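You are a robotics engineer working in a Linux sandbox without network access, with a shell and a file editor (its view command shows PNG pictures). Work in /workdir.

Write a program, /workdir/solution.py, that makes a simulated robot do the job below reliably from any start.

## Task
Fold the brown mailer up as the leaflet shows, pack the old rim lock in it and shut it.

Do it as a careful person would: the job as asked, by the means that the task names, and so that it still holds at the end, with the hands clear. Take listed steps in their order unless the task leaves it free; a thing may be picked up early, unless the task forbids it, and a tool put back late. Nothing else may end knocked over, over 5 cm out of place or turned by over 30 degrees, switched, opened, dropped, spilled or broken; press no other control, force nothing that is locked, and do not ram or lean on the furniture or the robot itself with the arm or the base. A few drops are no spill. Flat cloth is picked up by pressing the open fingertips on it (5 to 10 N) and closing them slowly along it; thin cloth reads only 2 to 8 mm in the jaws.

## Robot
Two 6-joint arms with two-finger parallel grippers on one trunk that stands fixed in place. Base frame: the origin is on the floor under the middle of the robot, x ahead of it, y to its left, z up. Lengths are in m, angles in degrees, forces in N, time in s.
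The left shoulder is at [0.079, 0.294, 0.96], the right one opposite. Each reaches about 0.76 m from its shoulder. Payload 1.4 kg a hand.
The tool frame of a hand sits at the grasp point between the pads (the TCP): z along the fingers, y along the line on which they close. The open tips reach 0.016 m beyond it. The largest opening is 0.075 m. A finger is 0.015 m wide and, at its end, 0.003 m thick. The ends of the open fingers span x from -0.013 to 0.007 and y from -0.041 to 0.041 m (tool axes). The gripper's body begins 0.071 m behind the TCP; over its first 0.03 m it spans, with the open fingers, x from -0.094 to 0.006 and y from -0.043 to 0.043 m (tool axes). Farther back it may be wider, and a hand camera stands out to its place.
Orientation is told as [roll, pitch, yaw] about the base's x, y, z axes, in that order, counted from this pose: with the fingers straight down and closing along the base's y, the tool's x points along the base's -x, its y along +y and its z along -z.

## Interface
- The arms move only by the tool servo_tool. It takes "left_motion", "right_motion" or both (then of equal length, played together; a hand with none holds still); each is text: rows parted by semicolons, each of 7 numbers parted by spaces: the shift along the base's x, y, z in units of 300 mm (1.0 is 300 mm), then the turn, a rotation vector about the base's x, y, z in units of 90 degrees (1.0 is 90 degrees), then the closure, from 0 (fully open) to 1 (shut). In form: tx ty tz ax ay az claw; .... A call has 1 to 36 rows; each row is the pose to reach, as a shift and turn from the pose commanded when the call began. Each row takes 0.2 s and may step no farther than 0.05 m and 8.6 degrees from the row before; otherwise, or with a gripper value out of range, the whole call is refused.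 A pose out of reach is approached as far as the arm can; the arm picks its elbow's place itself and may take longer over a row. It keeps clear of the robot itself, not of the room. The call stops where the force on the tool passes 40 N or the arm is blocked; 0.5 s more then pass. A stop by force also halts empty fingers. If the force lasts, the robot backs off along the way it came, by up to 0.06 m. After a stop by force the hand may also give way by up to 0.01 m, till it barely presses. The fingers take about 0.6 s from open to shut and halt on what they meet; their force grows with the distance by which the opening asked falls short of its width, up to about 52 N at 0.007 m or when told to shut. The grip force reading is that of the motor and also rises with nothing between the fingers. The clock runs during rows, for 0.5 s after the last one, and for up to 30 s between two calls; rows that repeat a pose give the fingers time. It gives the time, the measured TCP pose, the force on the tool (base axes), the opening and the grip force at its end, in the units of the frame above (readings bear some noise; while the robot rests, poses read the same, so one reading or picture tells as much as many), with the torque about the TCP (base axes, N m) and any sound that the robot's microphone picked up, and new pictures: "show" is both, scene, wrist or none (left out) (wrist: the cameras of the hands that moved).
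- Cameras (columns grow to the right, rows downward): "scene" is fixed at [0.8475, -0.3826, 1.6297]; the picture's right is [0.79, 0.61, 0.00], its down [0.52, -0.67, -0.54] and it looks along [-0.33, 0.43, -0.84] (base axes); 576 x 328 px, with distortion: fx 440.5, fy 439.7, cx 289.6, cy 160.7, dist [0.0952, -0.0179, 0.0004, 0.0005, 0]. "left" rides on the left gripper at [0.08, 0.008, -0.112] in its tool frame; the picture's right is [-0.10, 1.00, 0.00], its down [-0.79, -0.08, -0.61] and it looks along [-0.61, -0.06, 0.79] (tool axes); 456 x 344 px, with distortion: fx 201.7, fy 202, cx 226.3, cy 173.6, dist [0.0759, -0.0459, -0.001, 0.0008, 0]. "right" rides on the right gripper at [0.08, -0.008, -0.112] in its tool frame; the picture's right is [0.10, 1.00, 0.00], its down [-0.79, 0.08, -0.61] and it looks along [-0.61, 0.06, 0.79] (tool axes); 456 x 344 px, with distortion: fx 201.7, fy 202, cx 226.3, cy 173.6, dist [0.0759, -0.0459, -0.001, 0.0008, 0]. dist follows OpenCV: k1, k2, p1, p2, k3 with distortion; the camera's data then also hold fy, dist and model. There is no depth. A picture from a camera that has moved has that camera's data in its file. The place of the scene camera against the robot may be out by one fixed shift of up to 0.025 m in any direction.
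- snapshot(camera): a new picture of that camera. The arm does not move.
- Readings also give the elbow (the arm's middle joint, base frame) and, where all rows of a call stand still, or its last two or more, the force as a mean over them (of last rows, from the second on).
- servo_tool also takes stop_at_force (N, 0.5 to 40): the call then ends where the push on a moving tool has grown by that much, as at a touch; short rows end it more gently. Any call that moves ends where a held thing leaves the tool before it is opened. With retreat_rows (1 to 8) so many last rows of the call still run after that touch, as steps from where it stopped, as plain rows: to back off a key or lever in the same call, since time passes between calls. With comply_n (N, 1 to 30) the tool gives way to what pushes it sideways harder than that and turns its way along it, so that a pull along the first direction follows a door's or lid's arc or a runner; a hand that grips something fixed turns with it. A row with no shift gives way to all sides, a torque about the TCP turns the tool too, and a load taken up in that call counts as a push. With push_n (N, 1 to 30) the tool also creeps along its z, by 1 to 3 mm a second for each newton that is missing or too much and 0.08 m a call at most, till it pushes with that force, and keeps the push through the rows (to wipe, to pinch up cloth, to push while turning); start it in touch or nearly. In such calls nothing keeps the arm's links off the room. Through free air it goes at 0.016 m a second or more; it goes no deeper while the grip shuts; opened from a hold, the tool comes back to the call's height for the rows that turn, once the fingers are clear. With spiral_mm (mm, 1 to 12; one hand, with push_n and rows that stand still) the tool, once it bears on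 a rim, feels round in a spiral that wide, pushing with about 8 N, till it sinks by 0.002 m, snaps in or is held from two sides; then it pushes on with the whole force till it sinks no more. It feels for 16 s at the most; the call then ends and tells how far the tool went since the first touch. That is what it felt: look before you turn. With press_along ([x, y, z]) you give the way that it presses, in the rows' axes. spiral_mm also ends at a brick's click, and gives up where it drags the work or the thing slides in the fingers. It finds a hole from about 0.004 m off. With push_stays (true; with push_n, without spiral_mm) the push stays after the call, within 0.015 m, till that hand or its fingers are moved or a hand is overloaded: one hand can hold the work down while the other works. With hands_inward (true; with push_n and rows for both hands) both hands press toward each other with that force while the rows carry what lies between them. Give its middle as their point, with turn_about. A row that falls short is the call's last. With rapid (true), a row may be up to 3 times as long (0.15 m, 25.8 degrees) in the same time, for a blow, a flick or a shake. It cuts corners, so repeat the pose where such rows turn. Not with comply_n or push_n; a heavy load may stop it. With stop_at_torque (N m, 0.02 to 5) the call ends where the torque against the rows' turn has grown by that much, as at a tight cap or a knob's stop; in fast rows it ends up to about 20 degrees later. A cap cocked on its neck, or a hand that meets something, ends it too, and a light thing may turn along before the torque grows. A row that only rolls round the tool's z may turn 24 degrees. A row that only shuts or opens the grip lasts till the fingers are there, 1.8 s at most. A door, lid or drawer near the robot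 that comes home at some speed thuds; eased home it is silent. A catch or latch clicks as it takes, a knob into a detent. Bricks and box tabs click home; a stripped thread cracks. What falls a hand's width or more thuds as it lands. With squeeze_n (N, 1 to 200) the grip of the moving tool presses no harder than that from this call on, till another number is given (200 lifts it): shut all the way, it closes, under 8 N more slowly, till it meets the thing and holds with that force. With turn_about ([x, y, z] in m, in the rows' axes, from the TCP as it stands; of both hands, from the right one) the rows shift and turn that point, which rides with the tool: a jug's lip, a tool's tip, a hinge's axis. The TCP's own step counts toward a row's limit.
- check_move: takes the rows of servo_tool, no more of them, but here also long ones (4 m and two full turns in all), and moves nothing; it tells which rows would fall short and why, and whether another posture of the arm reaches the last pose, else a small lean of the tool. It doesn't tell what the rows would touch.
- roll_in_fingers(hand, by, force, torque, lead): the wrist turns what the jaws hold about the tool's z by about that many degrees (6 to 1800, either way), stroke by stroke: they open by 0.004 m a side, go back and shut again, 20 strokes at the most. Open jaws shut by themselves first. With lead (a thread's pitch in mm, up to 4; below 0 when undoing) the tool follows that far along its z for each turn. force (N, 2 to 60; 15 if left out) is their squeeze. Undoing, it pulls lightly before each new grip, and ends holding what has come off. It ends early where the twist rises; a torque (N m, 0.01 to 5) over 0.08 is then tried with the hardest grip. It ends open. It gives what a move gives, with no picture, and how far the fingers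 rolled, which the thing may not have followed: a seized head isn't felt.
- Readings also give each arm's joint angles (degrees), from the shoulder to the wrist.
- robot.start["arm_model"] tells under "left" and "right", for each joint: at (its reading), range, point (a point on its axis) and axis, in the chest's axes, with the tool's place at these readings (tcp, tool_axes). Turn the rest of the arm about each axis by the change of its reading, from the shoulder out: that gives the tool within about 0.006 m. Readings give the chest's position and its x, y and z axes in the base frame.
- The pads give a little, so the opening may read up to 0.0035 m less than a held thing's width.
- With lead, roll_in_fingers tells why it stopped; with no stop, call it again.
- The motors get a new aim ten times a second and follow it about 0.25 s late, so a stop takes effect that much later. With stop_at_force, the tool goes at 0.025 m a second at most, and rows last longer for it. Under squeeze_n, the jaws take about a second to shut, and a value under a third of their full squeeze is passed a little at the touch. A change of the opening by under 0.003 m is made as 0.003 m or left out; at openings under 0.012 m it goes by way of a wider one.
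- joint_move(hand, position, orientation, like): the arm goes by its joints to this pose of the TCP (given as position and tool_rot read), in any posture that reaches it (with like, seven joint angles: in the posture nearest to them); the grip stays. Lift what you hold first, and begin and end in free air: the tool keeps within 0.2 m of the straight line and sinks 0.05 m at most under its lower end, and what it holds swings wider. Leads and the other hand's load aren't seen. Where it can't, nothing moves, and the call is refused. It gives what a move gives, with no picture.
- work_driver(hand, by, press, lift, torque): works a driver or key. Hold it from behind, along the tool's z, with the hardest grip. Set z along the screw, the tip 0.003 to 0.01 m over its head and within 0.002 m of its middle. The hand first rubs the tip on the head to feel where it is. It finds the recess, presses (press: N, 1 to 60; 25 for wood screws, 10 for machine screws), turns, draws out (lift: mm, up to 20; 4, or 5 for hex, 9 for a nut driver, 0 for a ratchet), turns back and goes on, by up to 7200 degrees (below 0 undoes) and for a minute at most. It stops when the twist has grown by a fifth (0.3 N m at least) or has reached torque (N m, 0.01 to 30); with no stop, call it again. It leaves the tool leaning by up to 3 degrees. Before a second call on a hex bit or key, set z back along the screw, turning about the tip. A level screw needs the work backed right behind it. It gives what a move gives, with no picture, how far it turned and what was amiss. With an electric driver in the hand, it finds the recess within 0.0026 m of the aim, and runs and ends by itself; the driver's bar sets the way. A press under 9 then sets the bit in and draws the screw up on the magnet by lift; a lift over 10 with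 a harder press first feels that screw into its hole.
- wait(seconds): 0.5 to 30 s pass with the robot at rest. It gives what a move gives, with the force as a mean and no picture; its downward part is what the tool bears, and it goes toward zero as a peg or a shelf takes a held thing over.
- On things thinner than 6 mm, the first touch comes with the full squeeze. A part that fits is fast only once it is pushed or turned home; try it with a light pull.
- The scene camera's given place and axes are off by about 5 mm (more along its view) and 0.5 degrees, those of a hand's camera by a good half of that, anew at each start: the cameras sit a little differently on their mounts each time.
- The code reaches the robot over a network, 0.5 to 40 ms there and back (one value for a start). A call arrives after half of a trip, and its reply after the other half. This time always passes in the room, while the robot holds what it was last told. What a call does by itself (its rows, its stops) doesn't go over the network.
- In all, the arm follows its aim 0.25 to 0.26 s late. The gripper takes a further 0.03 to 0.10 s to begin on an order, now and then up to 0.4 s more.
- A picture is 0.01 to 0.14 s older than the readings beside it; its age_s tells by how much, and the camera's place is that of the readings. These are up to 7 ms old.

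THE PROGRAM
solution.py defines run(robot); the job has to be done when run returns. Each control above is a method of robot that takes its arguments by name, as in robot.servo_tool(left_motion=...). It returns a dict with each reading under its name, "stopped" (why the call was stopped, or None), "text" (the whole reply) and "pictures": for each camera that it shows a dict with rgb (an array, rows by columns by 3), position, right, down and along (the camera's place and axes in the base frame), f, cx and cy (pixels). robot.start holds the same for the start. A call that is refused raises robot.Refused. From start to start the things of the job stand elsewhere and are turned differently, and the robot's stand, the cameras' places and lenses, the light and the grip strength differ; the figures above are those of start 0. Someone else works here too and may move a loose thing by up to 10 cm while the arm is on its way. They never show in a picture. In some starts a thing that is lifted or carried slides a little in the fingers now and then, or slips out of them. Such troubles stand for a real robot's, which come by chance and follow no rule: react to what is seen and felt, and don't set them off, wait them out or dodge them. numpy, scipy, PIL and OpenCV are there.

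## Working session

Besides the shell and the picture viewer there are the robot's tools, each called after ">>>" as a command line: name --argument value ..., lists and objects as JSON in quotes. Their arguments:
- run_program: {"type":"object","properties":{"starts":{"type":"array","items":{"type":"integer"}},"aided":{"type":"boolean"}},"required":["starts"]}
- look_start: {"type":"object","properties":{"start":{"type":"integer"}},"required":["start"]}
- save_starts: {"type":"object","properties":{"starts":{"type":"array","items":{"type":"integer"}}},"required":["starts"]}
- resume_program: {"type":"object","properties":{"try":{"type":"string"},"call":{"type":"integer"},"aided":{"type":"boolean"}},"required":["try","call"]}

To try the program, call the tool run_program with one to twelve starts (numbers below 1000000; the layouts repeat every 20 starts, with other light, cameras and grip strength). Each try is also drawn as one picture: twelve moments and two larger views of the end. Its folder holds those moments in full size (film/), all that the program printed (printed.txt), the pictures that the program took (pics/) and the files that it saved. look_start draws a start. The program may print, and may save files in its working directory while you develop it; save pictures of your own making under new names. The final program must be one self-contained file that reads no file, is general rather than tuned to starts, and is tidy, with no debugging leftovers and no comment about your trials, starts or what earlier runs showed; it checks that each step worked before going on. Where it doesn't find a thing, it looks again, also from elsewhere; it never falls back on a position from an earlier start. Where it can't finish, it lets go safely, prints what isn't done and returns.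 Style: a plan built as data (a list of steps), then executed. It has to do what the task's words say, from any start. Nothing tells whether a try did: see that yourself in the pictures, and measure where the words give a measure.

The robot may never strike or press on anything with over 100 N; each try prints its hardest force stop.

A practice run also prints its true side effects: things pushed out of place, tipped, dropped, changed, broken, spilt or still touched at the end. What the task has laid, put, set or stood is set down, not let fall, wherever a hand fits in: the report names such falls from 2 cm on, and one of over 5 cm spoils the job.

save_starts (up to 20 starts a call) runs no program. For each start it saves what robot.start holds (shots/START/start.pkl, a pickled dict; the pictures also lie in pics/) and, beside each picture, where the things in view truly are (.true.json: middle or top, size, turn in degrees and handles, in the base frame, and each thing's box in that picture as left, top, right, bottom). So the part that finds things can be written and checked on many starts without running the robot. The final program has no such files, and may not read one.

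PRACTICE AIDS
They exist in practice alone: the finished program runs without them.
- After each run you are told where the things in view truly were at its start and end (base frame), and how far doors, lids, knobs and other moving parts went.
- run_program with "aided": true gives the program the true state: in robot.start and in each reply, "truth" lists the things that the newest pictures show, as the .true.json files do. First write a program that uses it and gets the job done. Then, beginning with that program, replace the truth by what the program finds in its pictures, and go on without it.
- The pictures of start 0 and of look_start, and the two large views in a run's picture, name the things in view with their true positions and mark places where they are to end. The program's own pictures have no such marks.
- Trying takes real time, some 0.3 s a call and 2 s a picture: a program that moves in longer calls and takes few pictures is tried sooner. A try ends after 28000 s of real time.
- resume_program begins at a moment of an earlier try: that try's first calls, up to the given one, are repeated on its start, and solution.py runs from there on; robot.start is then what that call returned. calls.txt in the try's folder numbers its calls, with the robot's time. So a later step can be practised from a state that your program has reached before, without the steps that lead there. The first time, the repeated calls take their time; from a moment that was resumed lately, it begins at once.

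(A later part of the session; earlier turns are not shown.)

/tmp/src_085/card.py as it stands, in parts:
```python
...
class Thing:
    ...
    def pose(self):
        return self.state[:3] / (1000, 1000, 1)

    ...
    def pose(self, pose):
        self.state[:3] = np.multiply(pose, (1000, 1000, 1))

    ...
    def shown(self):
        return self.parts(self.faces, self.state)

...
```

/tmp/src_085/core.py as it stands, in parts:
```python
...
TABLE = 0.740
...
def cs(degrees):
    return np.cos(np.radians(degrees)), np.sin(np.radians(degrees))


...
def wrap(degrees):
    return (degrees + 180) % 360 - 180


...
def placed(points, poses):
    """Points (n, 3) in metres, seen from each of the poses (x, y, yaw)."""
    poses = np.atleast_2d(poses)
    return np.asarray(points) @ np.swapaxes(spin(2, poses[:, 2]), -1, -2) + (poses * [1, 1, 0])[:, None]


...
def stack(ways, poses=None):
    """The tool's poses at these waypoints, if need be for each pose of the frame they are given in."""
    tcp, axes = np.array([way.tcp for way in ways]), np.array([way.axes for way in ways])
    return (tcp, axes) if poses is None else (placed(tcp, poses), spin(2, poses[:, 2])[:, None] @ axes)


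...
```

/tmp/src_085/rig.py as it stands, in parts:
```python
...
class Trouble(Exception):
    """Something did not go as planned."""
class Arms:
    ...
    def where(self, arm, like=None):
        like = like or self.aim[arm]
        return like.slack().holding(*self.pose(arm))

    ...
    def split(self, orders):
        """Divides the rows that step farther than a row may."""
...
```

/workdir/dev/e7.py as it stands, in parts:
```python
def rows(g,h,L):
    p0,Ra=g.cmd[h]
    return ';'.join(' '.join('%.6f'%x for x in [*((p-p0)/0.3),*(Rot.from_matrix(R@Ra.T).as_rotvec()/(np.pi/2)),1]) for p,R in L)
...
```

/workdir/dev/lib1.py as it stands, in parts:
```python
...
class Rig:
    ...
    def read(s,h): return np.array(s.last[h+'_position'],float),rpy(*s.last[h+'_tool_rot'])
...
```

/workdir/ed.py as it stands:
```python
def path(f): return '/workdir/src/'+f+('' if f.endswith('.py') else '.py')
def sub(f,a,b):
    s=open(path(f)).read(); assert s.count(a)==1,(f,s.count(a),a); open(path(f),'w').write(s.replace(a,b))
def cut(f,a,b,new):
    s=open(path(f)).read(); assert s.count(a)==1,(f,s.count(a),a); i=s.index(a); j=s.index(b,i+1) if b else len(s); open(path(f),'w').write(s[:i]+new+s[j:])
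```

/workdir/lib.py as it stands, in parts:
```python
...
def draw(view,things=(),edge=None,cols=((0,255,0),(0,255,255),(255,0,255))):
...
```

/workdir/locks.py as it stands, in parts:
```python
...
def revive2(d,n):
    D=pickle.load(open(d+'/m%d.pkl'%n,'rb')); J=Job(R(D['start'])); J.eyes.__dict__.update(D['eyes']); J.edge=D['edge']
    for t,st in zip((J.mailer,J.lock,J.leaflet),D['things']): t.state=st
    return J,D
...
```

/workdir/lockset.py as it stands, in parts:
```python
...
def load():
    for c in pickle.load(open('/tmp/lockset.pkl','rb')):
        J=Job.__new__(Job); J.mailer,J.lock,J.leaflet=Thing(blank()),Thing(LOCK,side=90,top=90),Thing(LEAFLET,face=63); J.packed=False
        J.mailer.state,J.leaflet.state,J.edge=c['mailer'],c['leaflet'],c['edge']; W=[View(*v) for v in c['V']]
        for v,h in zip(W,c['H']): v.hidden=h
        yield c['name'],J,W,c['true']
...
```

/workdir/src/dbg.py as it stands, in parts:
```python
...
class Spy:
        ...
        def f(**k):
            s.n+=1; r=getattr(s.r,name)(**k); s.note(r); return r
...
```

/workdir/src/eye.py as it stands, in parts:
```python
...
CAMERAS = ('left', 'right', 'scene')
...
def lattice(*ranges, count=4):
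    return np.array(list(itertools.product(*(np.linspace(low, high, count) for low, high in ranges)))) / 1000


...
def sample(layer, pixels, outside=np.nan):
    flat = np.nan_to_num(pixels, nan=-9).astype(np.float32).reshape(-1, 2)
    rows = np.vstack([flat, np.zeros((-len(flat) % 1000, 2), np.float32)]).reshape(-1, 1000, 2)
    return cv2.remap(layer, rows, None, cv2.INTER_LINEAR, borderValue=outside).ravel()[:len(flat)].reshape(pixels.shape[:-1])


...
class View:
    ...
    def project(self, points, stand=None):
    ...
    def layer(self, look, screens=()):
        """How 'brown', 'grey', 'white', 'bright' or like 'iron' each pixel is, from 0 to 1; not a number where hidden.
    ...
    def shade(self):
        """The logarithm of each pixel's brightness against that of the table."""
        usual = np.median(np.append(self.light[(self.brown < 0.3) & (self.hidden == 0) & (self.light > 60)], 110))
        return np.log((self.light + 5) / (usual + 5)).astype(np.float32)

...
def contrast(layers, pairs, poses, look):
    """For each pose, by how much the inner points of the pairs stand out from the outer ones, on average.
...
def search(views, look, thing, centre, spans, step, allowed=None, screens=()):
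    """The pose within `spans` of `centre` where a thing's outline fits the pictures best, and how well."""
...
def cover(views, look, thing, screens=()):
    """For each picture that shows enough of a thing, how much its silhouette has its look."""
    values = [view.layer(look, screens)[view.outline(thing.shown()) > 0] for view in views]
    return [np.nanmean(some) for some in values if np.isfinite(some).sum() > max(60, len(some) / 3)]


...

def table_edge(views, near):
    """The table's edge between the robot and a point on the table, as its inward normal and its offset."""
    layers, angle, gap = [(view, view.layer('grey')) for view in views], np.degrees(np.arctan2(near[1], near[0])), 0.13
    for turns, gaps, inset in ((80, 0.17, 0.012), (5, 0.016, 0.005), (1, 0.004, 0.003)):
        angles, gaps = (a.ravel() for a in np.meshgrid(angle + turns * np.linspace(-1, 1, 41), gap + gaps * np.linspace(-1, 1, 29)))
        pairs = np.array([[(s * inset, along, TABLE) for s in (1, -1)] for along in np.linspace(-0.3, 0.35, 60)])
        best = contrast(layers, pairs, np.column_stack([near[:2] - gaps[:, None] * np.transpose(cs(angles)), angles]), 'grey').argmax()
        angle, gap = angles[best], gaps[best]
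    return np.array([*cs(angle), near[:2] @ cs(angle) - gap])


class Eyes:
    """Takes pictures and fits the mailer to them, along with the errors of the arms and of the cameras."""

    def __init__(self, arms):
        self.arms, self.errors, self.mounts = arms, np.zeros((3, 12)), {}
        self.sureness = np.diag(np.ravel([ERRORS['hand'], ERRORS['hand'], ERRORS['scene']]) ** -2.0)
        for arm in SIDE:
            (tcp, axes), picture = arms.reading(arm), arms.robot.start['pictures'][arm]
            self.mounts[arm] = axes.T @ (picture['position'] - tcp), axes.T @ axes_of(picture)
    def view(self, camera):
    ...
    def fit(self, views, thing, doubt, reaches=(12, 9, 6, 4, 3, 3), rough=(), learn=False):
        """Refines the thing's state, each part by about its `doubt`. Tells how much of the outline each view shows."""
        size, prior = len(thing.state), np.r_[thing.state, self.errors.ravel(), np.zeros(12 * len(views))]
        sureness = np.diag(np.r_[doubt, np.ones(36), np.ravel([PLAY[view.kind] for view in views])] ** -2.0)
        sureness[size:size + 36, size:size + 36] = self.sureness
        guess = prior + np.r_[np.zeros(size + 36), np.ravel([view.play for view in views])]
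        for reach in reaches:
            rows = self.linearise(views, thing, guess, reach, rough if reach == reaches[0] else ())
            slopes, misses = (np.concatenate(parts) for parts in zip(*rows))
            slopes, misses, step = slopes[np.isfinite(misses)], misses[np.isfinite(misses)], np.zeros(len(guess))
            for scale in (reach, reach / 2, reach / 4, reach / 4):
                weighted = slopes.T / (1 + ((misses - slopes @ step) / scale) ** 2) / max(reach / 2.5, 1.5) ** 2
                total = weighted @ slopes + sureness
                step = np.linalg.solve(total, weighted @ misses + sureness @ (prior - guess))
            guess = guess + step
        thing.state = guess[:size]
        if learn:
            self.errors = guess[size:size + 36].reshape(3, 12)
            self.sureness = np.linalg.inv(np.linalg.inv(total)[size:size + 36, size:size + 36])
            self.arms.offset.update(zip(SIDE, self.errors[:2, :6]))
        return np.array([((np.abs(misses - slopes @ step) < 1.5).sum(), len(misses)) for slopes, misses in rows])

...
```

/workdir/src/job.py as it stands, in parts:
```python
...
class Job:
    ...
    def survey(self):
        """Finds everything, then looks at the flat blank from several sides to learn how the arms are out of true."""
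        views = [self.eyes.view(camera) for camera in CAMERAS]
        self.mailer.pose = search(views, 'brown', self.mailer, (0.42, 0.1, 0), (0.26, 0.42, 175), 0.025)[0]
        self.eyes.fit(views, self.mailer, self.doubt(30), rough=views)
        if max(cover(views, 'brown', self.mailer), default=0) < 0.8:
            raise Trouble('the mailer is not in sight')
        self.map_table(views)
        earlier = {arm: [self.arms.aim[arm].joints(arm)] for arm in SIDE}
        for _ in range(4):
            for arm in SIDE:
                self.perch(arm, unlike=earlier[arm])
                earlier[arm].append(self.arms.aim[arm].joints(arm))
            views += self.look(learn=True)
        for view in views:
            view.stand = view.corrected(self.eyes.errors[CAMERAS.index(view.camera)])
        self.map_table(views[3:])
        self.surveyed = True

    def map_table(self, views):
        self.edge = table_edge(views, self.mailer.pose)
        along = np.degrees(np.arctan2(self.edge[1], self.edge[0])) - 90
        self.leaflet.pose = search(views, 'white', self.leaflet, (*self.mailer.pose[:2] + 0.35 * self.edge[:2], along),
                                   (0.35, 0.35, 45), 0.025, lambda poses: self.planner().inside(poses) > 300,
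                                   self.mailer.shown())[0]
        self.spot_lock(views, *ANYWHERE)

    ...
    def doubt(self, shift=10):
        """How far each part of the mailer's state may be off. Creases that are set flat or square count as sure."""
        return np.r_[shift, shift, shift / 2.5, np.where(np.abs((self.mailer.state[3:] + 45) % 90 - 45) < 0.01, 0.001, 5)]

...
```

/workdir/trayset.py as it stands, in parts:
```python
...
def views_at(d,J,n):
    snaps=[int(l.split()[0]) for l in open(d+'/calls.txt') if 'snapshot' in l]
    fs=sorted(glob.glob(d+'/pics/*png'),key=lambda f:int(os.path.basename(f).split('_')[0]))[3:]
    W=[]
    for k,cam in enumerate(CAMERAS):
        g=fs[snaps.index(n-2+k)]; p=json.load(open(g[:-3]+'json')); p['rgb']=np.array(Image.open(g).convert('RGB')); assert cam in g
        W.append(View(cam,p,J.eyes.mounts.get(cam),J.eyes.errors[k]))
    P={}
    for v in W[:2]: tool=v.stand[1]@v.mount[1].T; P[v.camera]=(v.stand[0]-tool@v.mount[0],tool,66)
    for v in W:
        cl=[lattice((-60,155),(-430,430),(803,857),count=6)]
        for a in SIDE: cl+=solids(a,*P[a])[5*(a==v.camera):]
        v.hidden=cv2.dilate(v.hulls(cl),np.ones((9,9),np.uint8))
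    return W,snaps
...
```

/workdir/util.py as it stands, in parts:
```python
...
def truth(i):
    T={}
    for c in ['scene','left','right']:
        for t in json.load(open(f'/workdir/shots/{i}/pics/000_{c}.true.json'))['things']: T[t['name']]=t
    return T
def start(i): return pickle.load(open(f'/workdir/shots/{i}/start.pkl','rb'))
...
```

```bash
cd /workdir; cat > a_.py <<'E'
from lib import *
LAY=pickle.load(open('layouts.pkl','rb'))
import glob
for d in sorted(glob.glob('runs/0[78]*')):
    ms=sorted(int(m.split('/m')[-1][:-4]) for m in glob.glob(d+'/m*.pkl'))
    if len(ms)<2 or ms[0]: continue
    D=pickle.load(open(d+'/m%d.pkl'%ms[1],'rb')); e=D['edge']; n=int(d.split('start')[1]); L=LAY[n%20][0]; p=np.array([.35,.1])
    print(d[5:],'%.0f/%.0f'%(np.degrees(np.arctan2(e[1],e[0])),np.degrees(np.arctan2(L[1],L[0]))),'%.0f'%(1000*((p@e[:2]-e[2])-(p@L[:2]-L[2]))),(D['things'][2][:3]-LAY[n%20][1]*[1000,1000,1]).round())
E
python a_.py; python - <<'E'
import cv2,numpy as np
cv2.imwrite('/tmp/v.png',np.vstack([cv2.imread('/workdir/runs/088_start36/looks/%s.jpg'%n) for n in ('0008','0013','0018','0023')]))
E
```

```text
072_start0 45/45 5 [-8. -1. -0.]
072_start2 90/90 -0 [ 3.  6. -3.]
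072_start3 45/44 1 [-6.  2.  0.]
072_start9 90/90 1 [-6. -3.  1.]
073_start0 45/45 2 [-6.  2. -0.]
073_start12 44/44 -0 [-0.  1. -0.]
073_start3 45/44 -0 [-3.  1.  1.]
073_start9 91/90 -1 [-8. -2.  1.]
080_start21 90/90 1 [-8.  4.  1.]
080_start23 44/44 0 [-6.  2.  1.]
080_start27 45/45 -3 [-5.  4.  0.]
080_start32 46/44 -3 [-11.  12.   1.]
081_start21 90/90 1 [-8.  3.  1.]
081_start24 44/44 -3 [6. 5. 1.]
081_start25 43/44 3 [ 1. -7.  1.]
081_start32 45/44 -2 [-9. 11.  1.]
085_start24 44/44 -3 [4. 6. 1.]
085_start26 45/44 3 [-6. -1.  0.]
085_start28 91/90 -3 [-2.  1.  1.]
085_start30 45/43 -3 [-1.  3. -1.]
085_start31 46/45 -1 [-15.  16.   2.]
085_start33 1/1 6 [-3.  7. -1.]
088_start26 45/44 4 [-7. -1.  1.]
088_start28 90/90 -2 [-2.  0.  1.]
088_start30 45/43 -3 [-2.  3. -1.]
088_start33 1/1 6 [-3.  7. -1.]
088_start34 44/45 7 [-13. -23.  -1.]
088_start36 48/44 189 [7. 9. 2.]
```

View /tmp/v.png

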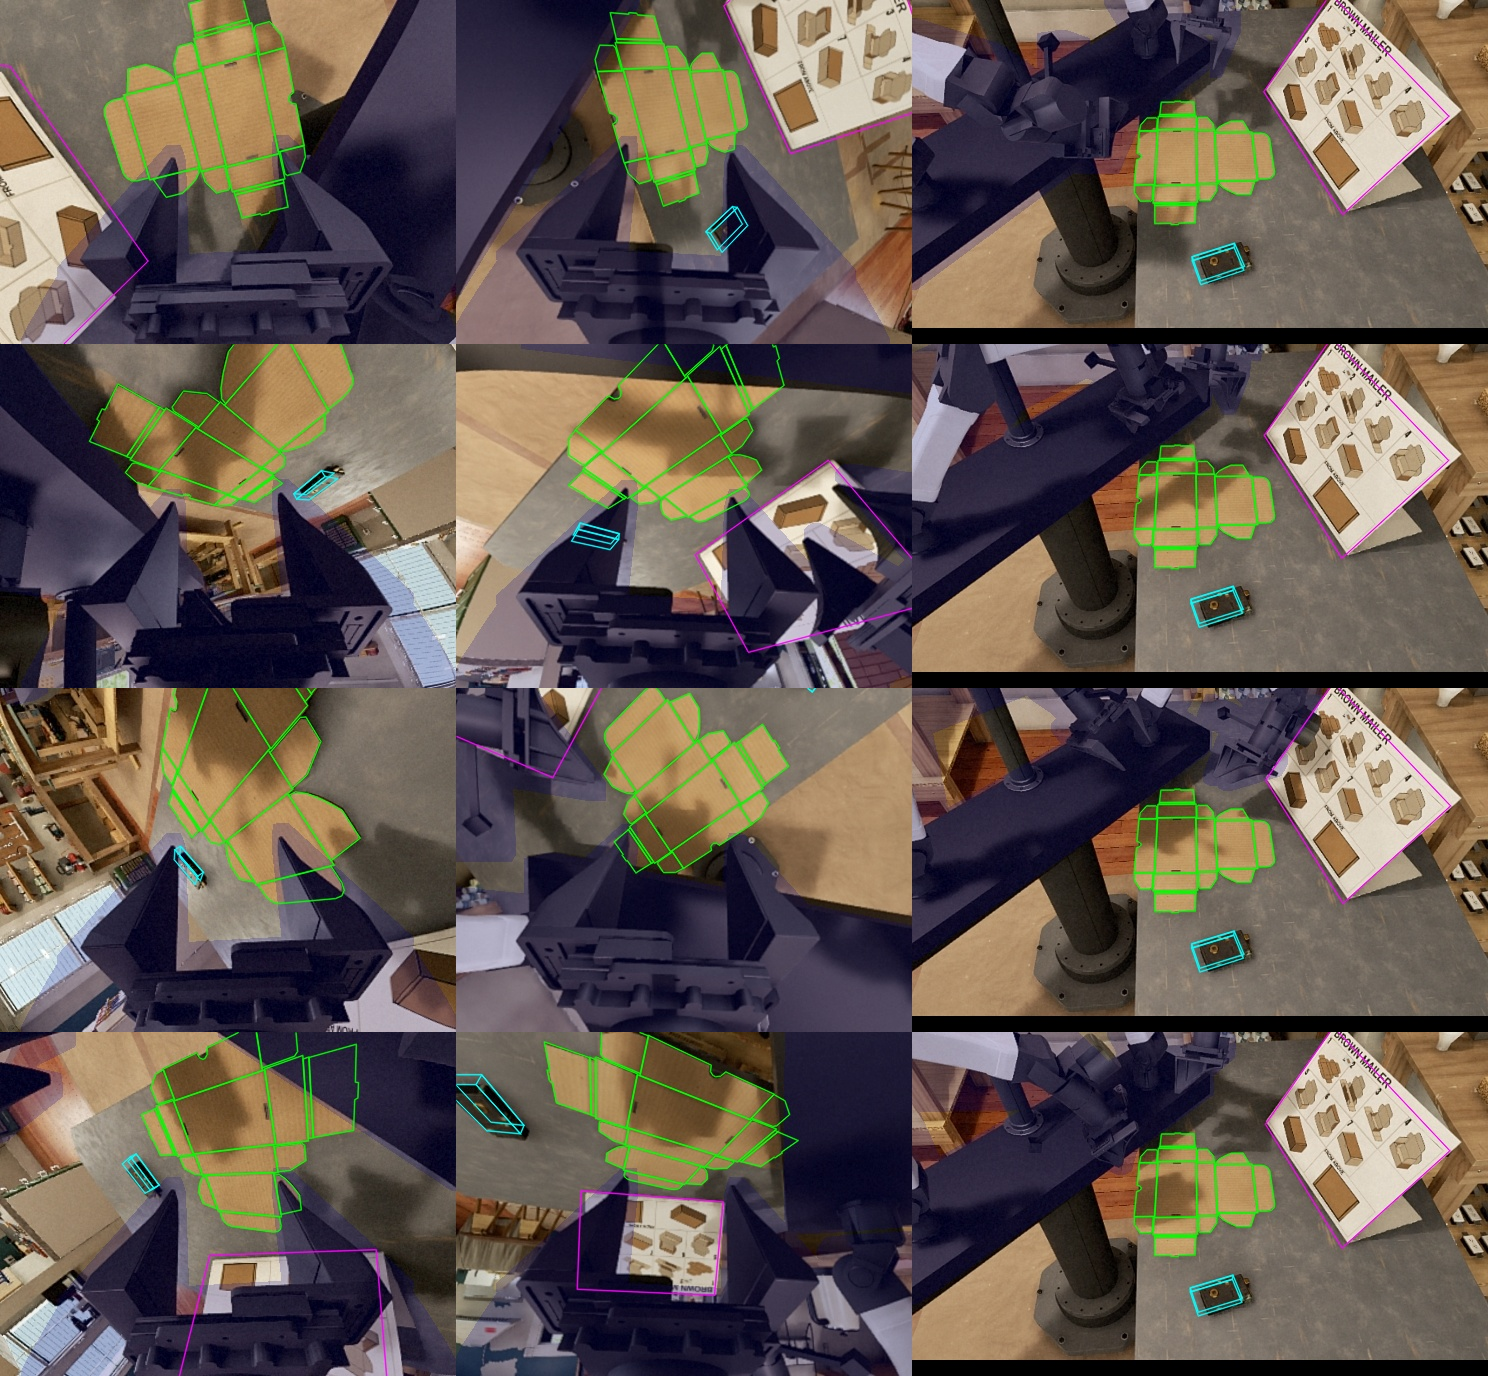

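```bash
cd /workdir; ls shots | tr '\n' ' '; cat > edgeset.py <<'E'
from trayset import *
LAY=pickle.load(open('layouts.pkl','rb'))
def sets():
    seen=set()
    for d in sorted(glob.glob('runs/07[2-9]*')+glob.glob('runs/0[89]*')+glob.glob('runs/1*'))[::-1]:
        ms=sorted(int(m.split('/m')[-1][:-4]) for m in glob.glob(d+'/m*.pkl')); n=int(d.split('start')[1])
        if len(ms)<2 or ms[0] or n in seen or ms[1]!=23: continue
        seen.add(n); J,D=revive2(d,ms[1]); W=[]
        for k in (8,13,18,23): W+=views_at(d,J,k)[0]
        yield d[5:],J,W,LAY[n%20][0]
def score(e,L,p): return (np.degrees(np.arctan2(e[1],e[0])-np.arctan2(L[1],L[0])),1000*((p@e[:2]-e[2])-(p@L[:2]-L[2])))
if __name__=='__main__':
    exec(open('/tmp/alt.py').read())
    for name,J,W,L in sets():
        print(name,' | '.join('%.0f %.0f'%score(f(V,J),L,J.mailer.pose[:2]) for V in (W,W[:3],W[3:6],W[6:9]) for f in FS))
E
cat > /tmp/alt.py <<'E'
def old(V,J): return table_edge(V,J.mailer.pose)
def new(views,J):
    near=J.mailer.pose
    layers=[(view,np.where(view.shade()>-0.9,view.layer('grey',J.mailer.shown()),np.nan).astype(np.float32)) for view in views]
    angle, gap = np.degrees(np.arctan2(near[1], near[0])), 0.13
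    for turns, gaps, insets in ((80, 0.17, (0.012,0.05,0.1)), (5, 0.016, [0.005]), (1, 0.004, [0.003])):
        angles, gaps = (a.ravel() for a in np.meshgrid(angle + turns * np.linspace(-1, 1, 41), gap + gaps * np.linspace(-1, 1, 29)))
        pairs = np.array([[(inset, along, TABLE),(-insets[0], along, TABLE)] for inset in insets for along in np.linspace(-0.3, 0.35, 60)])
        best = contrast(layers, pairs, np.column_stack([near[:2] - gaps[:, None] * np.transpose(cs(angles)), angles]), 'grey').argmax()
        angle, gap = angles[best], gaps[best]
    return np.array([*cs(angle), near[:2] @ cs(angle) - gap])
FS=(old,new)
E
python edgeset.py
```

```text
0 1 10 11 12 13 14 15 16 17 18 19 2 3 4 5 6 7 8 9 088_start36 4 194 | 2 -10 | 4 196 | -96 41 | 2 -12 | 2 -10 | 2 -12 | 2 -12
088_start34 -1 6 | -1 5 | -1 7 | -1 5 | -0 6 | -1 5 | -1 4 | -1 4
088_start28 1 -1 | 1 -1 | -0 -5 | -3 -15 | 1 -1 | -3 -14 | 1 -1 | 1 -1
080_start23 -0 1 | 0 2 | -0 1 | -0 2 | -0 0 | 0 1 | -0 1 | 0 1
073_start9 1 -1 | 1 -1 | 1 -1 | 1 -1 | 1 -1 | 1 -1 | 1 -2 | 1 -2
073_start0 0 2 | 0 2 | 0 3 | 0 2 | -0 2 | -0 1 | -0 3 | -0 2
072_start3 0 0 | 1 0 | 1 2 | 1 2 | 1 -1 | 1 -1 | 0 0 | 0 0
```

```bash
cd /workdir; cat > a_.py <<'E'
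s=open('edgeset.py').read()
s=s.replace(" or ms[1]!=23","").replace("for k in (8,13,18,23):","snaps=[int(l.split()[0]) for l in open(d+'/calls.txt') if 'snapshot' in l]\n        for k in snaps[5:15:3]:")
s=s.replace("for V in (W,W[:3],W[3:6],W[6:9]) for f in FS))","for V in (W,W[:3],W[3:6],W[6:9],W[9:]) for f in FS))")
open('edgeset.py','w').write(s)
E
python a_.py; cat > /tmp/alt.py <<'E'
def mk(dark,ins,screens):
  def new(views,J):
    near=J.mailer.pose
    layers=[(view,np.where(view.shade()>dark,view.layer('grey',J.mailer.shown() if screens else ()),np.nan).astype(np.float32)) for view in views]
    angle, gap = np.degrees(np.arctan2(near[1], near[0])), 0.13
    for turns, gaps, insets in ((80, 0.17, ins), (5, 0.016, [0.005]), (1, 0.004, [0.003])):
        angles, gaps = (a.ravel() for a in np.meshgrid(angle + turns * np.linspace(-1, 1, 41), gap + gaps * np.linspace(-1, 1, 29)))
        pairs = np.array([[(inset, along, TABLE),(-insets[0], along, TABLE)] for inset in insets for along in np.linspace(-0.3, 0.35, 60)])
        best = contrast(layers, pairs, np.column_stack([near[:2] - gaps[:, None] * np.transpose(cs(angles)), angles]), 'grey').argmax()
        angle, gap = angles[best], gaps[best]
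    return np.array([*cs(angle), near[:2] @ cs(angle) - gap])
  return new
FS=(mk(-0.9,[0.012],0),mk(-0.9,[0.012,0.04],1))
E
python edgeset.py
```

```text
088_start36 1 182 | 2 -10 | 4 197 | 4 197 | 2 -11 | 2 -10 | 2 -11 | 2 -12 | 2 188 | 1 -14
088_start34 -1 5 | -1 5 | -1 5 | -1 5 | -1 5 | -1 5 | -1 4 | -1 4 | -0 7 | -0 7
088_start33 -0 6 | -0 6 | -0 5 | -0 5 | -0 6 | -0 6 | -0 6 | -0 6 | -2 3 | -2 3
088_start30 2 -4 | 2 -4 | 2 -4 | 2 -4 | 2 -4 | 2 -4 | 2 -4 | 2 -4 | 2 -4 | 2 -4
088_start28 1 -0 | 1 -1 | 1 -2 | 1 -1 | 1 -1 | 1 -0 | 1 -0 | 1 -1 | 1 -1 | 1 -1
088_start26 1 3 | 1 3 | 1 3 | 0 3 | 1 4 | 1 4 | 1 3 | 1 3 | 1 3 | 1 3
085_start31 1 -3 | 1 -3 | 2 -2 | 2 -2 | 1 -4 | 1 -4 | 2 -4 | 1 -4 | 1 -4 | 1 -4
085_start24 -0 -3 | -0 -3 | 0 -1 | 0 -1 | -1 -6 | -1 -6 | 0 -1 | 0 -1 | -1 -5 | -1 -5
081_start32 2 -0 | 2 -0 | 1 -0 | 1 -0 | 1 -1 | 1 -1 | 1 -1 | 1 -2 | 2 -0 | 2 -0
081_start25 -1 3 | -1 2 | -1 1 | -3 -1 | -3 2 | -4 -1 | -1 3 | -1 3 | -1 3 | -1 3
081_start21 0 1 | 0 1 | 0 1 | 0 1 | 1 1 | 1 1 | 1 1 | 1 1 | 0 1 | 0 1
080_start27 0 -3 | 0 -3 | 0 -3 | 0 -3 | 0 -4 | 0 -4 | 0 -3 | 0 -3 | 1 -2 | 1 -2
080_start23 -0 1 | 0 2 | -0 1 | -0 2 | 0 1 | 0 1 | -0 0 | 0 1 | 0 2 | 0 2
073_start9 1 -1 | 1 -1 | 1 -1 | 1 -1 | 1 -1 | 1 -1 | 1 -2 | 1 -2 | 1 -2 | 1 -2
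073_start3 1 -1 | 1 -1 | 1 -1 | 1 -1 | 0 -1 | 0 -1 | 1 -0 | 1 -1 | 1 0 | 1 0
073_start12 1 1 | 1 1 | 1 1 | 1 1 | 1 1 | 1 1 | 1 1 | 1 1 | 3 13 | 3 13
073_start0 0 2 | 0 2 | 0 2 | 0 2 | -0 1 | -0 1 | -0 3 | -0 2 | 0 2 | 0 2
072_start2 -0 2 | -0 2 | 0 2 | 0 2 | 0 2 | 0 2 | -0 3 | -0 3 | -1 2 | -1 2
```

```bash
cd /workdir; cat > a_.py <<'E'
from ed import *
cut('eye','def table_edge(','class Eyes:','''def table_edge(views, mailer):
    """The table's edge between the robot and the mailer, as its inward normal and its offset.

    It is the line where the grey begins, with nothing but grey behind it."""
    layers = [(view, np.where(view.shade() > -0.9, view.layer('grey', mailer.shown()), np.nan)) for view in views]
    near, behind = mailer.pose[:2], lattice((30, 150), (-300, 350), (0, 0), count=8)[::8] + (0, 0, TABLE)
    angle, gap = np.degrees(np.arctan2(near[1], near[0])), 0.13
    for turns, gaps, inset in ((80, 0.17, 0.012), (5, 0.016, 0.005), (1, 0.004, 0.003)):
        angles, gaps = np.reshape(np.meshgrid(angle + turns * np.linspace(-1, 1, 41), gap + gaps * np.linspace(-1, 1, 29)), (2, -1))
        lines = np.column_stack([near - gaps[:, None] * np.transpose(cs(angles)), angles])
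        pairs = np.array([[(s * inset, along, TABLE) for s in (1, -1)] for along in np.linspace(-0.3, 0.35, 60)])
        grey = np.hstack([sample(layer, view.project(placed(behind, lines))) for view, layer in layers])
        floor = np.nansum(1 - grey, 1) / (np.isfinite(grey).sum(1) + 5)
        best = np.argmax(contrast(layers, pairs, lines, 'grey') - 100 * inset * floor)
        angle, gap = angles[best], gaps[best]
    return np.array([*cs(angle), near @ cs(angle) - gap])


''')
sub('job','table_edge(views, self.mailer.pose)','table_edge(views, self.mailer)')
E
python a_.py; echo "FS=[lambda V,J:table_edge(V,J.mailer)]" > /tmp/alt.py; python edgeset.py
```

```text
088_start36 2 -10 | -20 -75 | 2 -10 | 3 -9 | 1 -15
088_start34 -1 5 | -1 5 | -1 5 | -1 4 | -0 7
088_start33 -0 6 | -0 5 | -0 7 | -0 6 | -2 3
088_start30 2 -4 | 1 -4 | 2 -4 | 2 -4 | 2 -4
088_start28 1 -1 | -3 -15 | 1 -1 | 1 -1 | 1 -1
088_start26 1 3 | 0 3 | 1 4 | 1 3 | 1 3
085_start31 1 -3 | 2 -2 | 1 -4 | 1 -4 | 1 -4
085_start24 -0 -3 | -0 -2 | -1 -6 | 0 -1 | -1 -5
081_start32 2 -0 | 1 -0 | 1 -1 | 1 -1 | 2 -0
081_start25 -1 2 | -1 2 | -4 -1 | -1 3 | -1 3
081_start21 0 1 | 0 1 | 1 1 | 1 1 | 0 1
080_start27 0 -3 | 0 -2 | 0 -4 | 0 -3 | 1 -2
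080_start23 0 2 | -0 2 | 0 1 | 0 1 | 0 2
073_start9 1 -1 | 1 -1 | 1 -1 | 1 -2 | 1 -2
073_start3 1 -1 | 1 -1 | 0 -1 | 1 -1 | 1 0
073_start12 1 1 | 1 1 | 1 1 | 1 1 | 3 14
073_start0 0 2 | 0 2 | -0 1 | -0 2 | 0 2
072_start2 -0 2 | -0 2 | 0 1 | -0 3 | -1 2
```

>>> save_starts --starts '[40,41,42,43,44,45,46,47,48,49,50,51,52,53,54,55,56,57,58,59]'

```text
shots/40: start.pkl, pics/000_scene.true.json, pics/000_right.true.json, pics/000_left.true.json
shots/41: start.pkl, pics/000_scene.true.json, pics/000_right.true.json, pics/000_left.true.json
shots/42: start.pkl, pics/000_scene.true.json, pics/000_right.true.json, pics/000_left.true.json
shots/43: start.pkl, pics/000_scene.true.json, pics/000_right.true.json, pics/000_left.true.json
shots/44: start.pkl, pics/000_scene.true.json, pics/000_right.true.json, pics/000_left.true.json
shots/45: start.pkl, pics/000_scene.true.json, pics/000_right.true.json, pics/000_left.true.json
shots/46: start.pkl, pics/000_scene.true.json, pics/000_right.true.json, pics/000_left.true.json
shots/47: start.pkl, pics/000_scene.true.json, pics/000_right.true.json, pics/000_left.true.json
shots/48: start.pkl, pics/000_scene.true.json, pics/000_right.true.json, pics/000_left.true.json
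shots/49: start.pkl, pics/000_scene.true.json, pics/000_right.true.json, pics/000_left.true.json
shots/50: start.pkl, pics/000_scene.true.json, pics/000_right.true.json, pics/000_left.true.json
shots/51: start.pkl, pics/000_scene.true.json, pics/000_right.true.json, pics/000_left.true.json
shots/52: start.pkl, pics/000_scene.true.json, pics/000_right.true.json, pics/000_left.true.json
shots/53: start.pkl, pics/000_scene.true.json, pics/000_right.true.json, pics/000_left.true.json
shots/54: start.pkl, pics/000_scene.true.json, pics/000_right.true.json, pics/000_left.true.json
shots/55: start.pkl, pics/000_scene.true.json, pics/000_right.true.json, pics/000_left.true.json
shots/56: start.pkl, pics/000_scene.true.json, pics/000_right.true.json, pics/000_left.true.json
shots/57: start.pkl, pics/000_scene.true.json, pics/000_right.true.json, pics/000_left.true.json
shots/58: start.pkl, pics/000_scene.true.json, pics/000_right.true.json, pics/000_left.true.json
shots/59: start.pkl, pics/000_scene.true.json, pics/000_right.true.json, pics/000_left.true.json
```

```bash
cd /workdir; cat > first.py <<'E'
from lib import *
LAY=pickle.load(open('layouts.pkl','rb'))
class F(R):
    def snapshot(s,camera): return s.start
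for i in map(int,sys.argv[1:]):
    J=Job(F(start(i))); T=truth(i)
    class Stop(Exception): pass
    def perch(*a,**k): raise Stop
    J.perch=perch; msg=''
    try: J.survey()
    except Stop: pass
    except Trouble as e: msg=str(e)
    m=T.get('brown mailer'); L,lf=LAY[i%20]; e=J.edge; p=J.mailer.pose[:2]; lk=T.get('old rim lock')
    print(i,msg,'m',m and np.r_[(p-m['centre'][:2])*1000,wrap(J.mailer.pose[2]-m['yaw'])].round(),'e %.0f %.0f'%(np.degrees(np.arctan2(e[1],e[0])-np.arctan2(L[1],L[0])),1000*((p@e[:2]-e[2])-(p@L[:2]-L[2]))),'lf',((J.leaflet.pose-lf)*[1000,1000,1]).round(),'lk',lk and ((J.lock.pose[:2]-lk['centre'][:2])*1000).round(),flush=True)
E
export OMP_NUM_THREADS=1; python first.py $(seq 40 49) > /tmp/a.txt & python first.py $(seq 50 59) > /tmp/b.txt; wait; cat /tmp/a.txt /tmp/b.txt | tr -s ' '
```

```text
40 m [ 1. -3. 0.] e 0 7 lf [-8. -1. 0.] lk [1. 3.]
41 m [2. 8. 0.] e -0 0 lf [4. 9. 0.] lk [-599. -351.]
42 m [ 2. 0. -0.] e 0 0 lf [-2. 2. 1.] lk [ 8. -4.]
43 m [2. 2. 1.] e -0 1 lf [-4. 4. 0.] lk [-2. -1.]
44 m [ 3. -3. -0.] e -0 -5 lf [ 7. -1. -0.] lk [ 9. -5.]
45 m [ 8. -4. 0.] e -1 -0 lf [ 5. -6. 0.] lk [12. -6.]
46 m [10. -3. -1.] e -0 4 lf [ 2. -8. -0.] lk [13. -2.]
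47 m [3. 5. 0.] e 0 -2 lf [-2. 3. 0.] lk [0. 7.]
48 m [ 2. -1. -1.] e -0 2 lf [ 3. -5. -0.] lk [7. 0.]
49 m [9. 1. 0.] e 1 -1 lf [-7. -2. 2.] lk [15. -2.]
50 m [-199. -195. 166.] e -164 259 lf [ -207. -1072. -155.] lk [-535. 128.]
51 m [1. 0. 1.] e 0 -5 lf [ 4. 0. -0.] lk [ 2. -3.]
52 m [-10. -1. 1.] e 1 0 lf [-2. 7. -0.] lk [-6. 4.]
53 m [-4. 0. 0.] e -1 -2 lf [ 3. -7. -0.] lk [-5. 4.]
54 m [2. 2. 0.] e -2 -32 lf [-13. -15. 0.] lk [-609. 3.]
55 m [ 1. -1. -0.] e -3 -6 lf [ 4. 2. -1.] lk [7. 0.]
56 m [-4. -9. -0.] e 0 -2 lf [11. -8. 1.] lk [ -5. -13.]
57 m [ 4. -5. -0.] e 1 -2 lf [ 3. -1. -0.] lk [ 3. -4.]
58 m [ 3. 1. -0.] e 0 1 lf [-1. -0. 0.] lk [0. 5.]
59 m [-10. -3. 0.] e 0 4 lf [-4. 3. -0.] lk [-15. -4.]
```

```bash
cd /workdir; cat > a_.py <<'E'
from lib import *
class F(R):
    def snapshot(s,camera): return s.start
i=50; J=Job(F(start(i))); views=[J.eyes.view(c) for c in CAMERAS]; m=truth(i)['brown mailer']
p,sc=search(views,'brown',J.mailer,(0.42, 0.1, 0), (0.26, 0.42, 175), 0.025); print(p,sc)
print(search(views,'brown',J.mailer,(*m['centre'][:2],m['yaw']), (0.02, 0.02, 5), 0.025))
J.mailer.pose=p; print(cover(views,'brown',J.mailer))
cv2.imwrite('/tmp/v.png',np.vstack([np.hstack([cv2.resize(draw(v,[J.mailer]),(456,344)) for v in views]),np.hstack([cv2.resize(np.dstack([v.brown*255]*3).astype(np.uint8),(456,344)) for v in views])])[...,::-1])
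E
python a_.py
```

```text
[  0.1  -0.1 134.4] 0.0799019938143686
(array([  0.4,   0. , -31.6]), np.float64(0.04857180137865939))
[np.float32(0.9932666), np.float32(0.80557144)]
```

View /tmp/v.png

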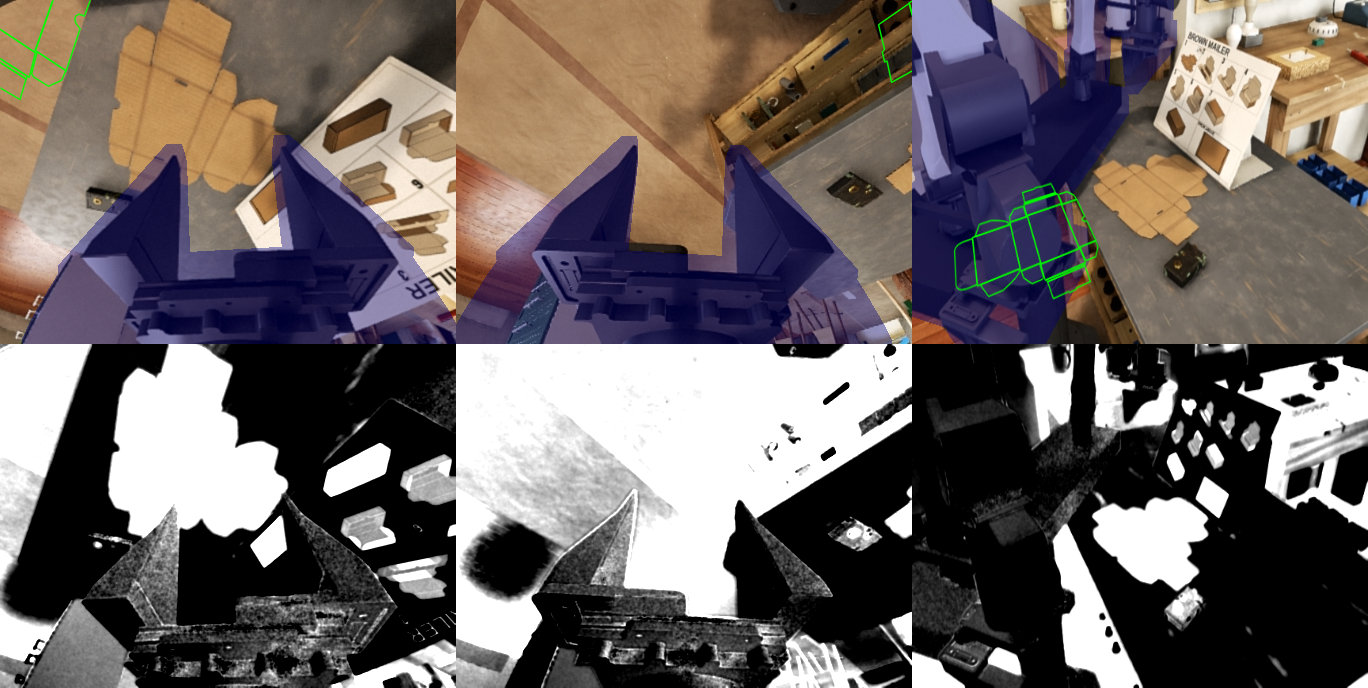

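```bash
cd /workdir; cat > a_.py <<'E'
from lib import *
np.set_printoptions(precision=3)
class F(R):
    def snapshot(s,camera): return s.start
i=50; J=Job(F(start(i))); views=[J.eyes.view(c) for c in CAMERAS]; m=truth(i)['brown mailer']; print(m)
t=np.array([*m['centre'][:2],m['yaw']])
for v in views:
    print(v.camera,search([v],'brown',J.mailer,t,(0.06,0.06,15),0.02))
layers=[(v,v.layer('brown')) for v in views]
lines=[np.linspace(-s,s,2*math.ceil(s/o)+1) for s,o in zip((0.26,0.42,175),(.025,.025,7.5))]
poses=(0.42,0.1,0)+np.stack(np.meshgrid(*lines),-1).reshape(-1,3)
sc=contrast(layers,J.mailer.pairs(22.5,3),poses,'brown')
for k in np.argsort(-sc)[:8]: print(poses[k],sc[k])
near=np.linalg.norm((poses-t)*[1,1,.003],axis=1)<.04; print(sc[near].max())
E
python a_.py
```

```text
{'name': 'brown mailer', 'centre': [0.361, 0.056, 0.741], 'size': [0.176, 0.099, 0.003], 'yaw': -31.0, 'tilt': 0, 'foot_top_z': [0.74, 0.743], 'box': [477, 93, 516, 165]}
left (array([  0.364,   0.037, -31.606]), np.float64(0.08128896573694741))
right (array([  0.318,   0.01 , -26.959]), np.float64(0.05976163949539412))
scene (array([  0.336,   0.072, -30.091]), np.float64(0.06957462388475097))
[  0.373   0.026 -36.458] 0.11684184691254852
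[  0.231  -0.196 116.667] 0.1042490673436265
[  0.207  -0.172 138.542] 0.10390974955303679
[  0.16   -0.122 131.25 ] 0.10376618201272529
[  0.184  -0.172 123.958] 0.10334596989002634
[  0.349   0.051 -29.167] 0.10332551948043076
[  0.231  -0.221 116.667] 0.1031248132387797
[  0.184  -0.172 131.25 ] 0.10191240677466759
0.11684184691254852
```

```bash
cd /workdir; cat > a_.py <<'E'
from ed import *
cut('job',"        self.mailer.pose = search(views, 'brown', self.mailer, (0.42","        self.map_table(views)\n","        self.find_mailer(views)\n")
sub('job','''    def map_table(self, views):
''','''    def find_mailer(self, views):
        """Tries the pose that each picture suggests, and keeps the one at which most of the outline shows."""
        def outline(pose):
            self.mailer.pose = pose
            return self.eyes.fit(views, self.mailer, self.doubt(30), rough=views)
        poses = [search(some, 'brown', self.mailer, (0.42, 0.1, 0), (0.26, 0.42, 175), 0.025)[0]
                 for some in [views, *zip(views)]]
        if outline(max(poses, key=outline)) < 60:
            raise Trouble('the mailer is not in sight')

    def map_table(self, views):
''')
sub('eye',"        return np.array([((np.abs(misses - slopes @ step) < 1.5).sum(), len(misses)) for slopes, misses in rows])","        return (np.abs(misses - slopes @ step) < 1.5).sum()")
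sub('eye',"Tells how much of the outline each view shows.","Tells how many edge points agree with it.")
s=open('first.py').read()
s=s.replace("    J.perch=perch;","    fit=J.eyes.fit; N=[]\n    def fit2(*a,**k): N.append(int(fit(*a,**k))); return N[-1]\n    J.eyes.fit=fit2; t0=time.time()\n    J.perch=perch;").replace("print(i,msg,","print(i,msg,N,'%.0fs'%(time.time()-t0),")
open('first.py','w').write(s)
E
python a_.py; export OMP_NUM_THREADS=1; python first.py $(seq 40 49) $(seq 0 9) > /tmp/a.txt & python first.py $(seq 50 59) $(seq 10 19) > /tmp/b.txt; wait; cat /tmp/a.txt /tmp/b.txt | tr -s ' ' | sed 's/lf.*//'
```

```text
40 [407, 407, 407, 407, 407] 10s m [ 1. -3. 0.] e 0 6 
41 [348, 348, 348, 348, 348] 10s m [2. 8. 0.] e -0 0 
42 [307, 307, 307, 307, 307] 11s m [ 2. 0. -0.] e 0 0 
43 [350, 350, 351, 351, 351] 12s m [2. 2. 1.] e -0 0 
44 [241, 241, 69, 241, 241] 10s m [ 3. -2. -0.] e -0 -5 
45 [227, 227, 227, 227, 227] 10s m [ 8. -4. 0.] e -1 -0 
46 [407, 407, 408, 407, 407] 12s m [10. -4. -1.] e -0 4 
47 [384, 384, 384, 384, 384] 11s m [3. 5. 0.] e 0 -2 
48 [257, 258, 257, 258, 257] 10s m [ 2. -1. -1.] e -0 2 
49 [390, 389, 389, 389, 389] 10s m [9. 1. 0.] e 1 -1 
0 [383, 383, 383, 383, 383] 10s m [10. -2. 0.] e 0 -0 
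1 [358, 356, 357, 357, 357] 11s m [ 5. -0. 0.] e 0 0 
2 [317, 317, 317, 317, 318] 13s m [-1. -0. -0.] e 0 -0 
3 [355, 356, 355, 356, 355] 10s m [ 3. -1. 0.] e 0 1 
4 [242, 241, 101, 242, 242] 10s m [-1. -4. 0.] e -0 -1 
5 [267, 267, 267, 267, 267] 11s m [4. 0. 0.] e -0 -1 
6 [343, 343, 344, 343, 344] 10s m [12. 2. -0.] e 0 0 
7 [378, 378, 378, 378, 378] 11s m [2. 2. 0.] e 0 -0 
8 [244, 243, 243, 243, 244] 11s m [-5. 1. -0.] e 0 -0 
9 [391, 390, 390, 391, 391] 10s m [12. 1. -1.] e -0 -0 
50 [52, 303, 52, 303, 303] 10s m [-7. -1. 0.] e 1 1 
51 [429, 430, 430, 429, 430] 11s m [ 2. -1. 1.] e 0 -4 
52 [233, 237, 19, 234, 238] 14s m [-5. -3. 1.] e 0 -3 
53 [312, 312, 312, 312, 312] 12s m [-4. 0. 0.] e -0 -2 
54 [215, 234, 234, 215, 234] 10s m [2. 1. 0.] e -0 21 
55 [313, 313, 313, 313, 313] 10s m [ 1. -1. -0.] e -3 -6 
56 [229, 229, 34, 229, 229] 10s m [-4. -9. -0.] e 0 -2 
57 [346, 346, 345, 345, 345] 10s m [ 4. -5. -0.] e 1 -2 
58 [306, 306, 306, 306, 306] 10s m [ 3. 1. -0.] e 0 1 
59 [345, 345, 345, 345, 345] 12s m [-10. -3. 0.] e 0 4 
10 [291, 291, 63, 291, 291] 10s m [-9. 0. 0.] e -0 0 
11 [359, 360, 360, 359, 359] 11s m [-3. -1. 1.] e -0 -1 
12 [208, 222, 80, 221, 221] 9s m [ -2. -10. 1.] e 0 -1 
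13 [318, 318, 318, 318, 318] 10s m [-7. 7. 1.] e -0 0 
14 [209, 209, 208, 209, 209] 10s m [ 4. -2. 0.] e 0 0 
15 [273, 48, 273, 273, 273] 11s m [ 0. -4. 0.] e -0 -1 
16 [218, 217, 51, 218, 218] 10s m [-13. -2. -1.] e -0 -2 
17 [245, 245, 245, 52, 245] 10s m [ 1. -3. -0.] e 0 0 
18 [271, 271, 37, 271, 271] 10s m [2. 2. 1.] e 0 0 
19 [273, 273, 273, 273, 273] 11s m [-6. -4. 0.] e -0 -1 
```

```bash
cd /workdir; sed -i 's/key=outline)) < 60/key=outline)) < 130/' src/job.py; cat > w.py <<'E'
import re,sys,glob
pat=sys.argv[1]
for r in sys.argv[2:]:
  for f in sorted(glob.glob('runs/%s*/trace.txt'%r)):
    on=False
    for l in open(f):
        m=re.match(r' > (.*): (left|right) m(-?\d+) opt (\d+)/(\S+)',l)
        if m:
            on=re.search(pat,m[1]); 
            if on: h=m[2][0]; print('\n'+f[5:16],m[1][9:],m[2],m[4],m[5],end=': '); rows=[]; prev=None; s=-1 if 'left' in m[1] else 1
        elif on and 'stroke miss' in l:
            keep=[r for k,r in enumerate(rows) if k>=1 and (r[3] or k+1==len(rows) or rows[k+1][3])]
            print(' '.join('%s[%s]%s'%r[:3] for r in keep),l.strip()); on=False
        elif on:
            m=re.search(r'\|%s\((.*?)\) e\((.*?)\)'%h,l)
            if m:
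                a=[int(x) for x in m[1].split()]; e=[int(x) for x in m[2].split()]; aim=[x-y for x,y in zip(a,e)]
                new=prev is None or max(abs(x-y) for x,y in zip(aim,prev))>5; prev=aim
                rows.append(('%d,%d'%(s*a[0],a[1]),'%d,%d,%d'%(s*e[0],e[1],e[2]),''.join(re.findall(r' ((?:[lr]w|[lr][bf]e|ba|li)=\S+)',l)).replace('=',''),new))
E
python w.py wing 088_start3 080_start27 081_start25 085_start31; python w.py wing 088_start28 | head -2
```

```text
088_start30 right wing in right 5 6: 90,98[1,0,-1] 98,30[-6,-11,0]rw37 104,32[0,-9,-4] 95,18[-3,-4,-1]rw55 96,20[-2,-3,-1] 82,13[-3,1,2]rw80 83,11[-2,-1,1] 65,12[-4,3,3]rw108 65,11[-4,2,3] 56,16[-2,4,2]rw127 55,14[-3,2,1] 47,21[-4,4,6]rw152 50,19[0,2,-1] 139,12[0,0,0]rw84 stroke miss 2

088_start30 left wing in left 3 4: 145,97[1,0,0] 92,96[-1,-2,2] 103,30[-6,-12,-2]lw37 106,34[-2,-7,-2] 98,21[-4,-2,0]lw50 100,21[-2,-2,0] 85,12[-4,-1,1]lw81 86,12[-3,-1,0] 70,12[-3,1,2]lw108 70,9[-3,-1,1] 64,15[2,2,1]lw123 54,21[0,3,2]lw157 53,20[-1,2,1] 142,12[0,-1,0]lw92 stroke miss 3

088_start33 left wing in left 5 4: 94,96[1,-1,-1] 105,29[-5,-10,-2]lw33 110,34[0,-5,0] 99,22[-4,-1,-1]lw50 101,21[-2,-1,0] 83,10[-7,-3,2]lw85 86,11[-4,-2,1] 71,12[-3,2,1]lw107 70,10[-4,0,0] 62,14[-1,1,2]lw122 53,21[-2,3,3]lw151 53,20[-2,2,1] 142,12[-1,-1,0]lw89 stroke miss 3

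088_start33 right wing in right 5 8: 142,101[0,1,-3] 94,98[1,0,-3] 109,33[-1,-13,-1]rw30 112,38[2,-8,-1] 103,24[-1,-3,0]rw48 103,25[-1,-2,0] 86,17[-6,1,5]rw82 87,15[-5,-1,3] 70,16[-6,4,4]rw111 70,13[-6,0,4] 59,17[-6,2,7]rw127 62,17[-3,2,1] 58,24[1,4,-1]rw140 56,23[-1,3,0] 145,17[0,-1,2]rw84 stroke miss 3

088_start34 left wing in left 3 4: 137,100[1,0,-1] 87,108[1,0,-1] 99,43[-5,-10,0]lw34 103,48[-1,-5,-1] 95,34[-3,-1,0]lw50 95,33[-3,-1,0] 80,22[-5,-1,1]lw85 81,21[-5,-3,1] 68,22[-2,2,1]lw109 55,24[-3,1,1]lw138 55,24[-3,1,1] 48,30[-2,2,3]lw158 49,29[-2,1,1] 138,24[0,0,-1]lw94 stroke miss 3

088_start34 right wing in right 5 3: 150,108[2,2,-1] 101,105[2,-1,-1] 113,36[-3,-12,0]rw30 116,42[0,-7,-1] 108,29[-2,-1,0]rw44 94,22[-3,2,1]rw83 92,17[-5,-3,2] 73,18[-8,1,9]rw122 76,17[-4,0,4] 71,23[1,3,0]rw135 69,22[-1,2,0] 58,28[-4,3,4]rw160 60,27[-2,2,0] 150,19[0,-1,1]rw94 stroke miss 2

080_start27 left wing in left 5 9: 97,108[1,0,-1] 69,30[8,6,0]lw125 58,23[-3,-1,-1] 149,14[0,-2,-2]lw82 stroke miss 3

080_start27 right wing in right 0 9: 89,111[1,1,-2] 75,43[12,14,-13]rw80 74,40[11,10,-12] 152,27[1,0,1]rw46 stroke miss 19

080_start27 right wing in right 0 9: 88,110[1,0,-3] 51,32[-1,5,2]rw152 51,28[-1,2,1] 140,22[0,0,1]rw86 stroke miss 2

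081_start25 right wing in right 3 1: 102,107[0,-1,-1] 63,27[0,0,-1]rw143 62,27[-1,0,-1] 152,19[1,0,0]rw84 stroke miss 2

081_start25 left wing in left 3 9: 138,111[0,1,0] 85,115[-2,0,0] 71,44[15,9,2]lw116 43,28[-13,-6,-1] 144,26[0,0,0]lw84 stroke miss 15

081_start25 left wing in left 3 9: 87,114[-2,1,2] 46,35[-6,3,3]lw156 51,34[-2,2,0] 140,25[0,-1,-1]lw89 stroke miss 3

085_start31 left wing in left 3 10: 154,87[0,-1,-1] 103,96[0,-1,-2] 89,42[18,20,4]lw54 87,42[14,19,4] 156,33[0,-2,-1]li-3lw31 stroke miss 25

085_start31 left wing in left 5 4: 100,98[0,-2,0] 58,18[-3,-1,-2]lw154 59,20[-3,1,0]lw157 149,10[0,-1,0]lw93 stroke miss 3

085_start31 right wing in right 5 1: 134,104[0,0,-1] 83,99[-1,-1,-1] 47,21[-1,2,2]rw135 46,21[-2,2,1] 137,14[1,-2,0]rw80 stroke miss 3

088_start28 left wing in right 0 3: 92,103[2,-1,-2] 116,25[8,-23,-1]lw26 109,31[1,-18,4] 93,17[-10,-13,16] 99,20[-4,-9,6] 82,14[-8,-5,14] 88,20[-2,1,0] 64,27[-10,12,7]lw7 68,18[-6,2,3] 56,27[-7,8,6] 57,24[-6,5,4] 53,28[-2,4,5]lw1 51,25[-4,1,2] 143,20[1,0,0]lw7 stroke miss 5
```

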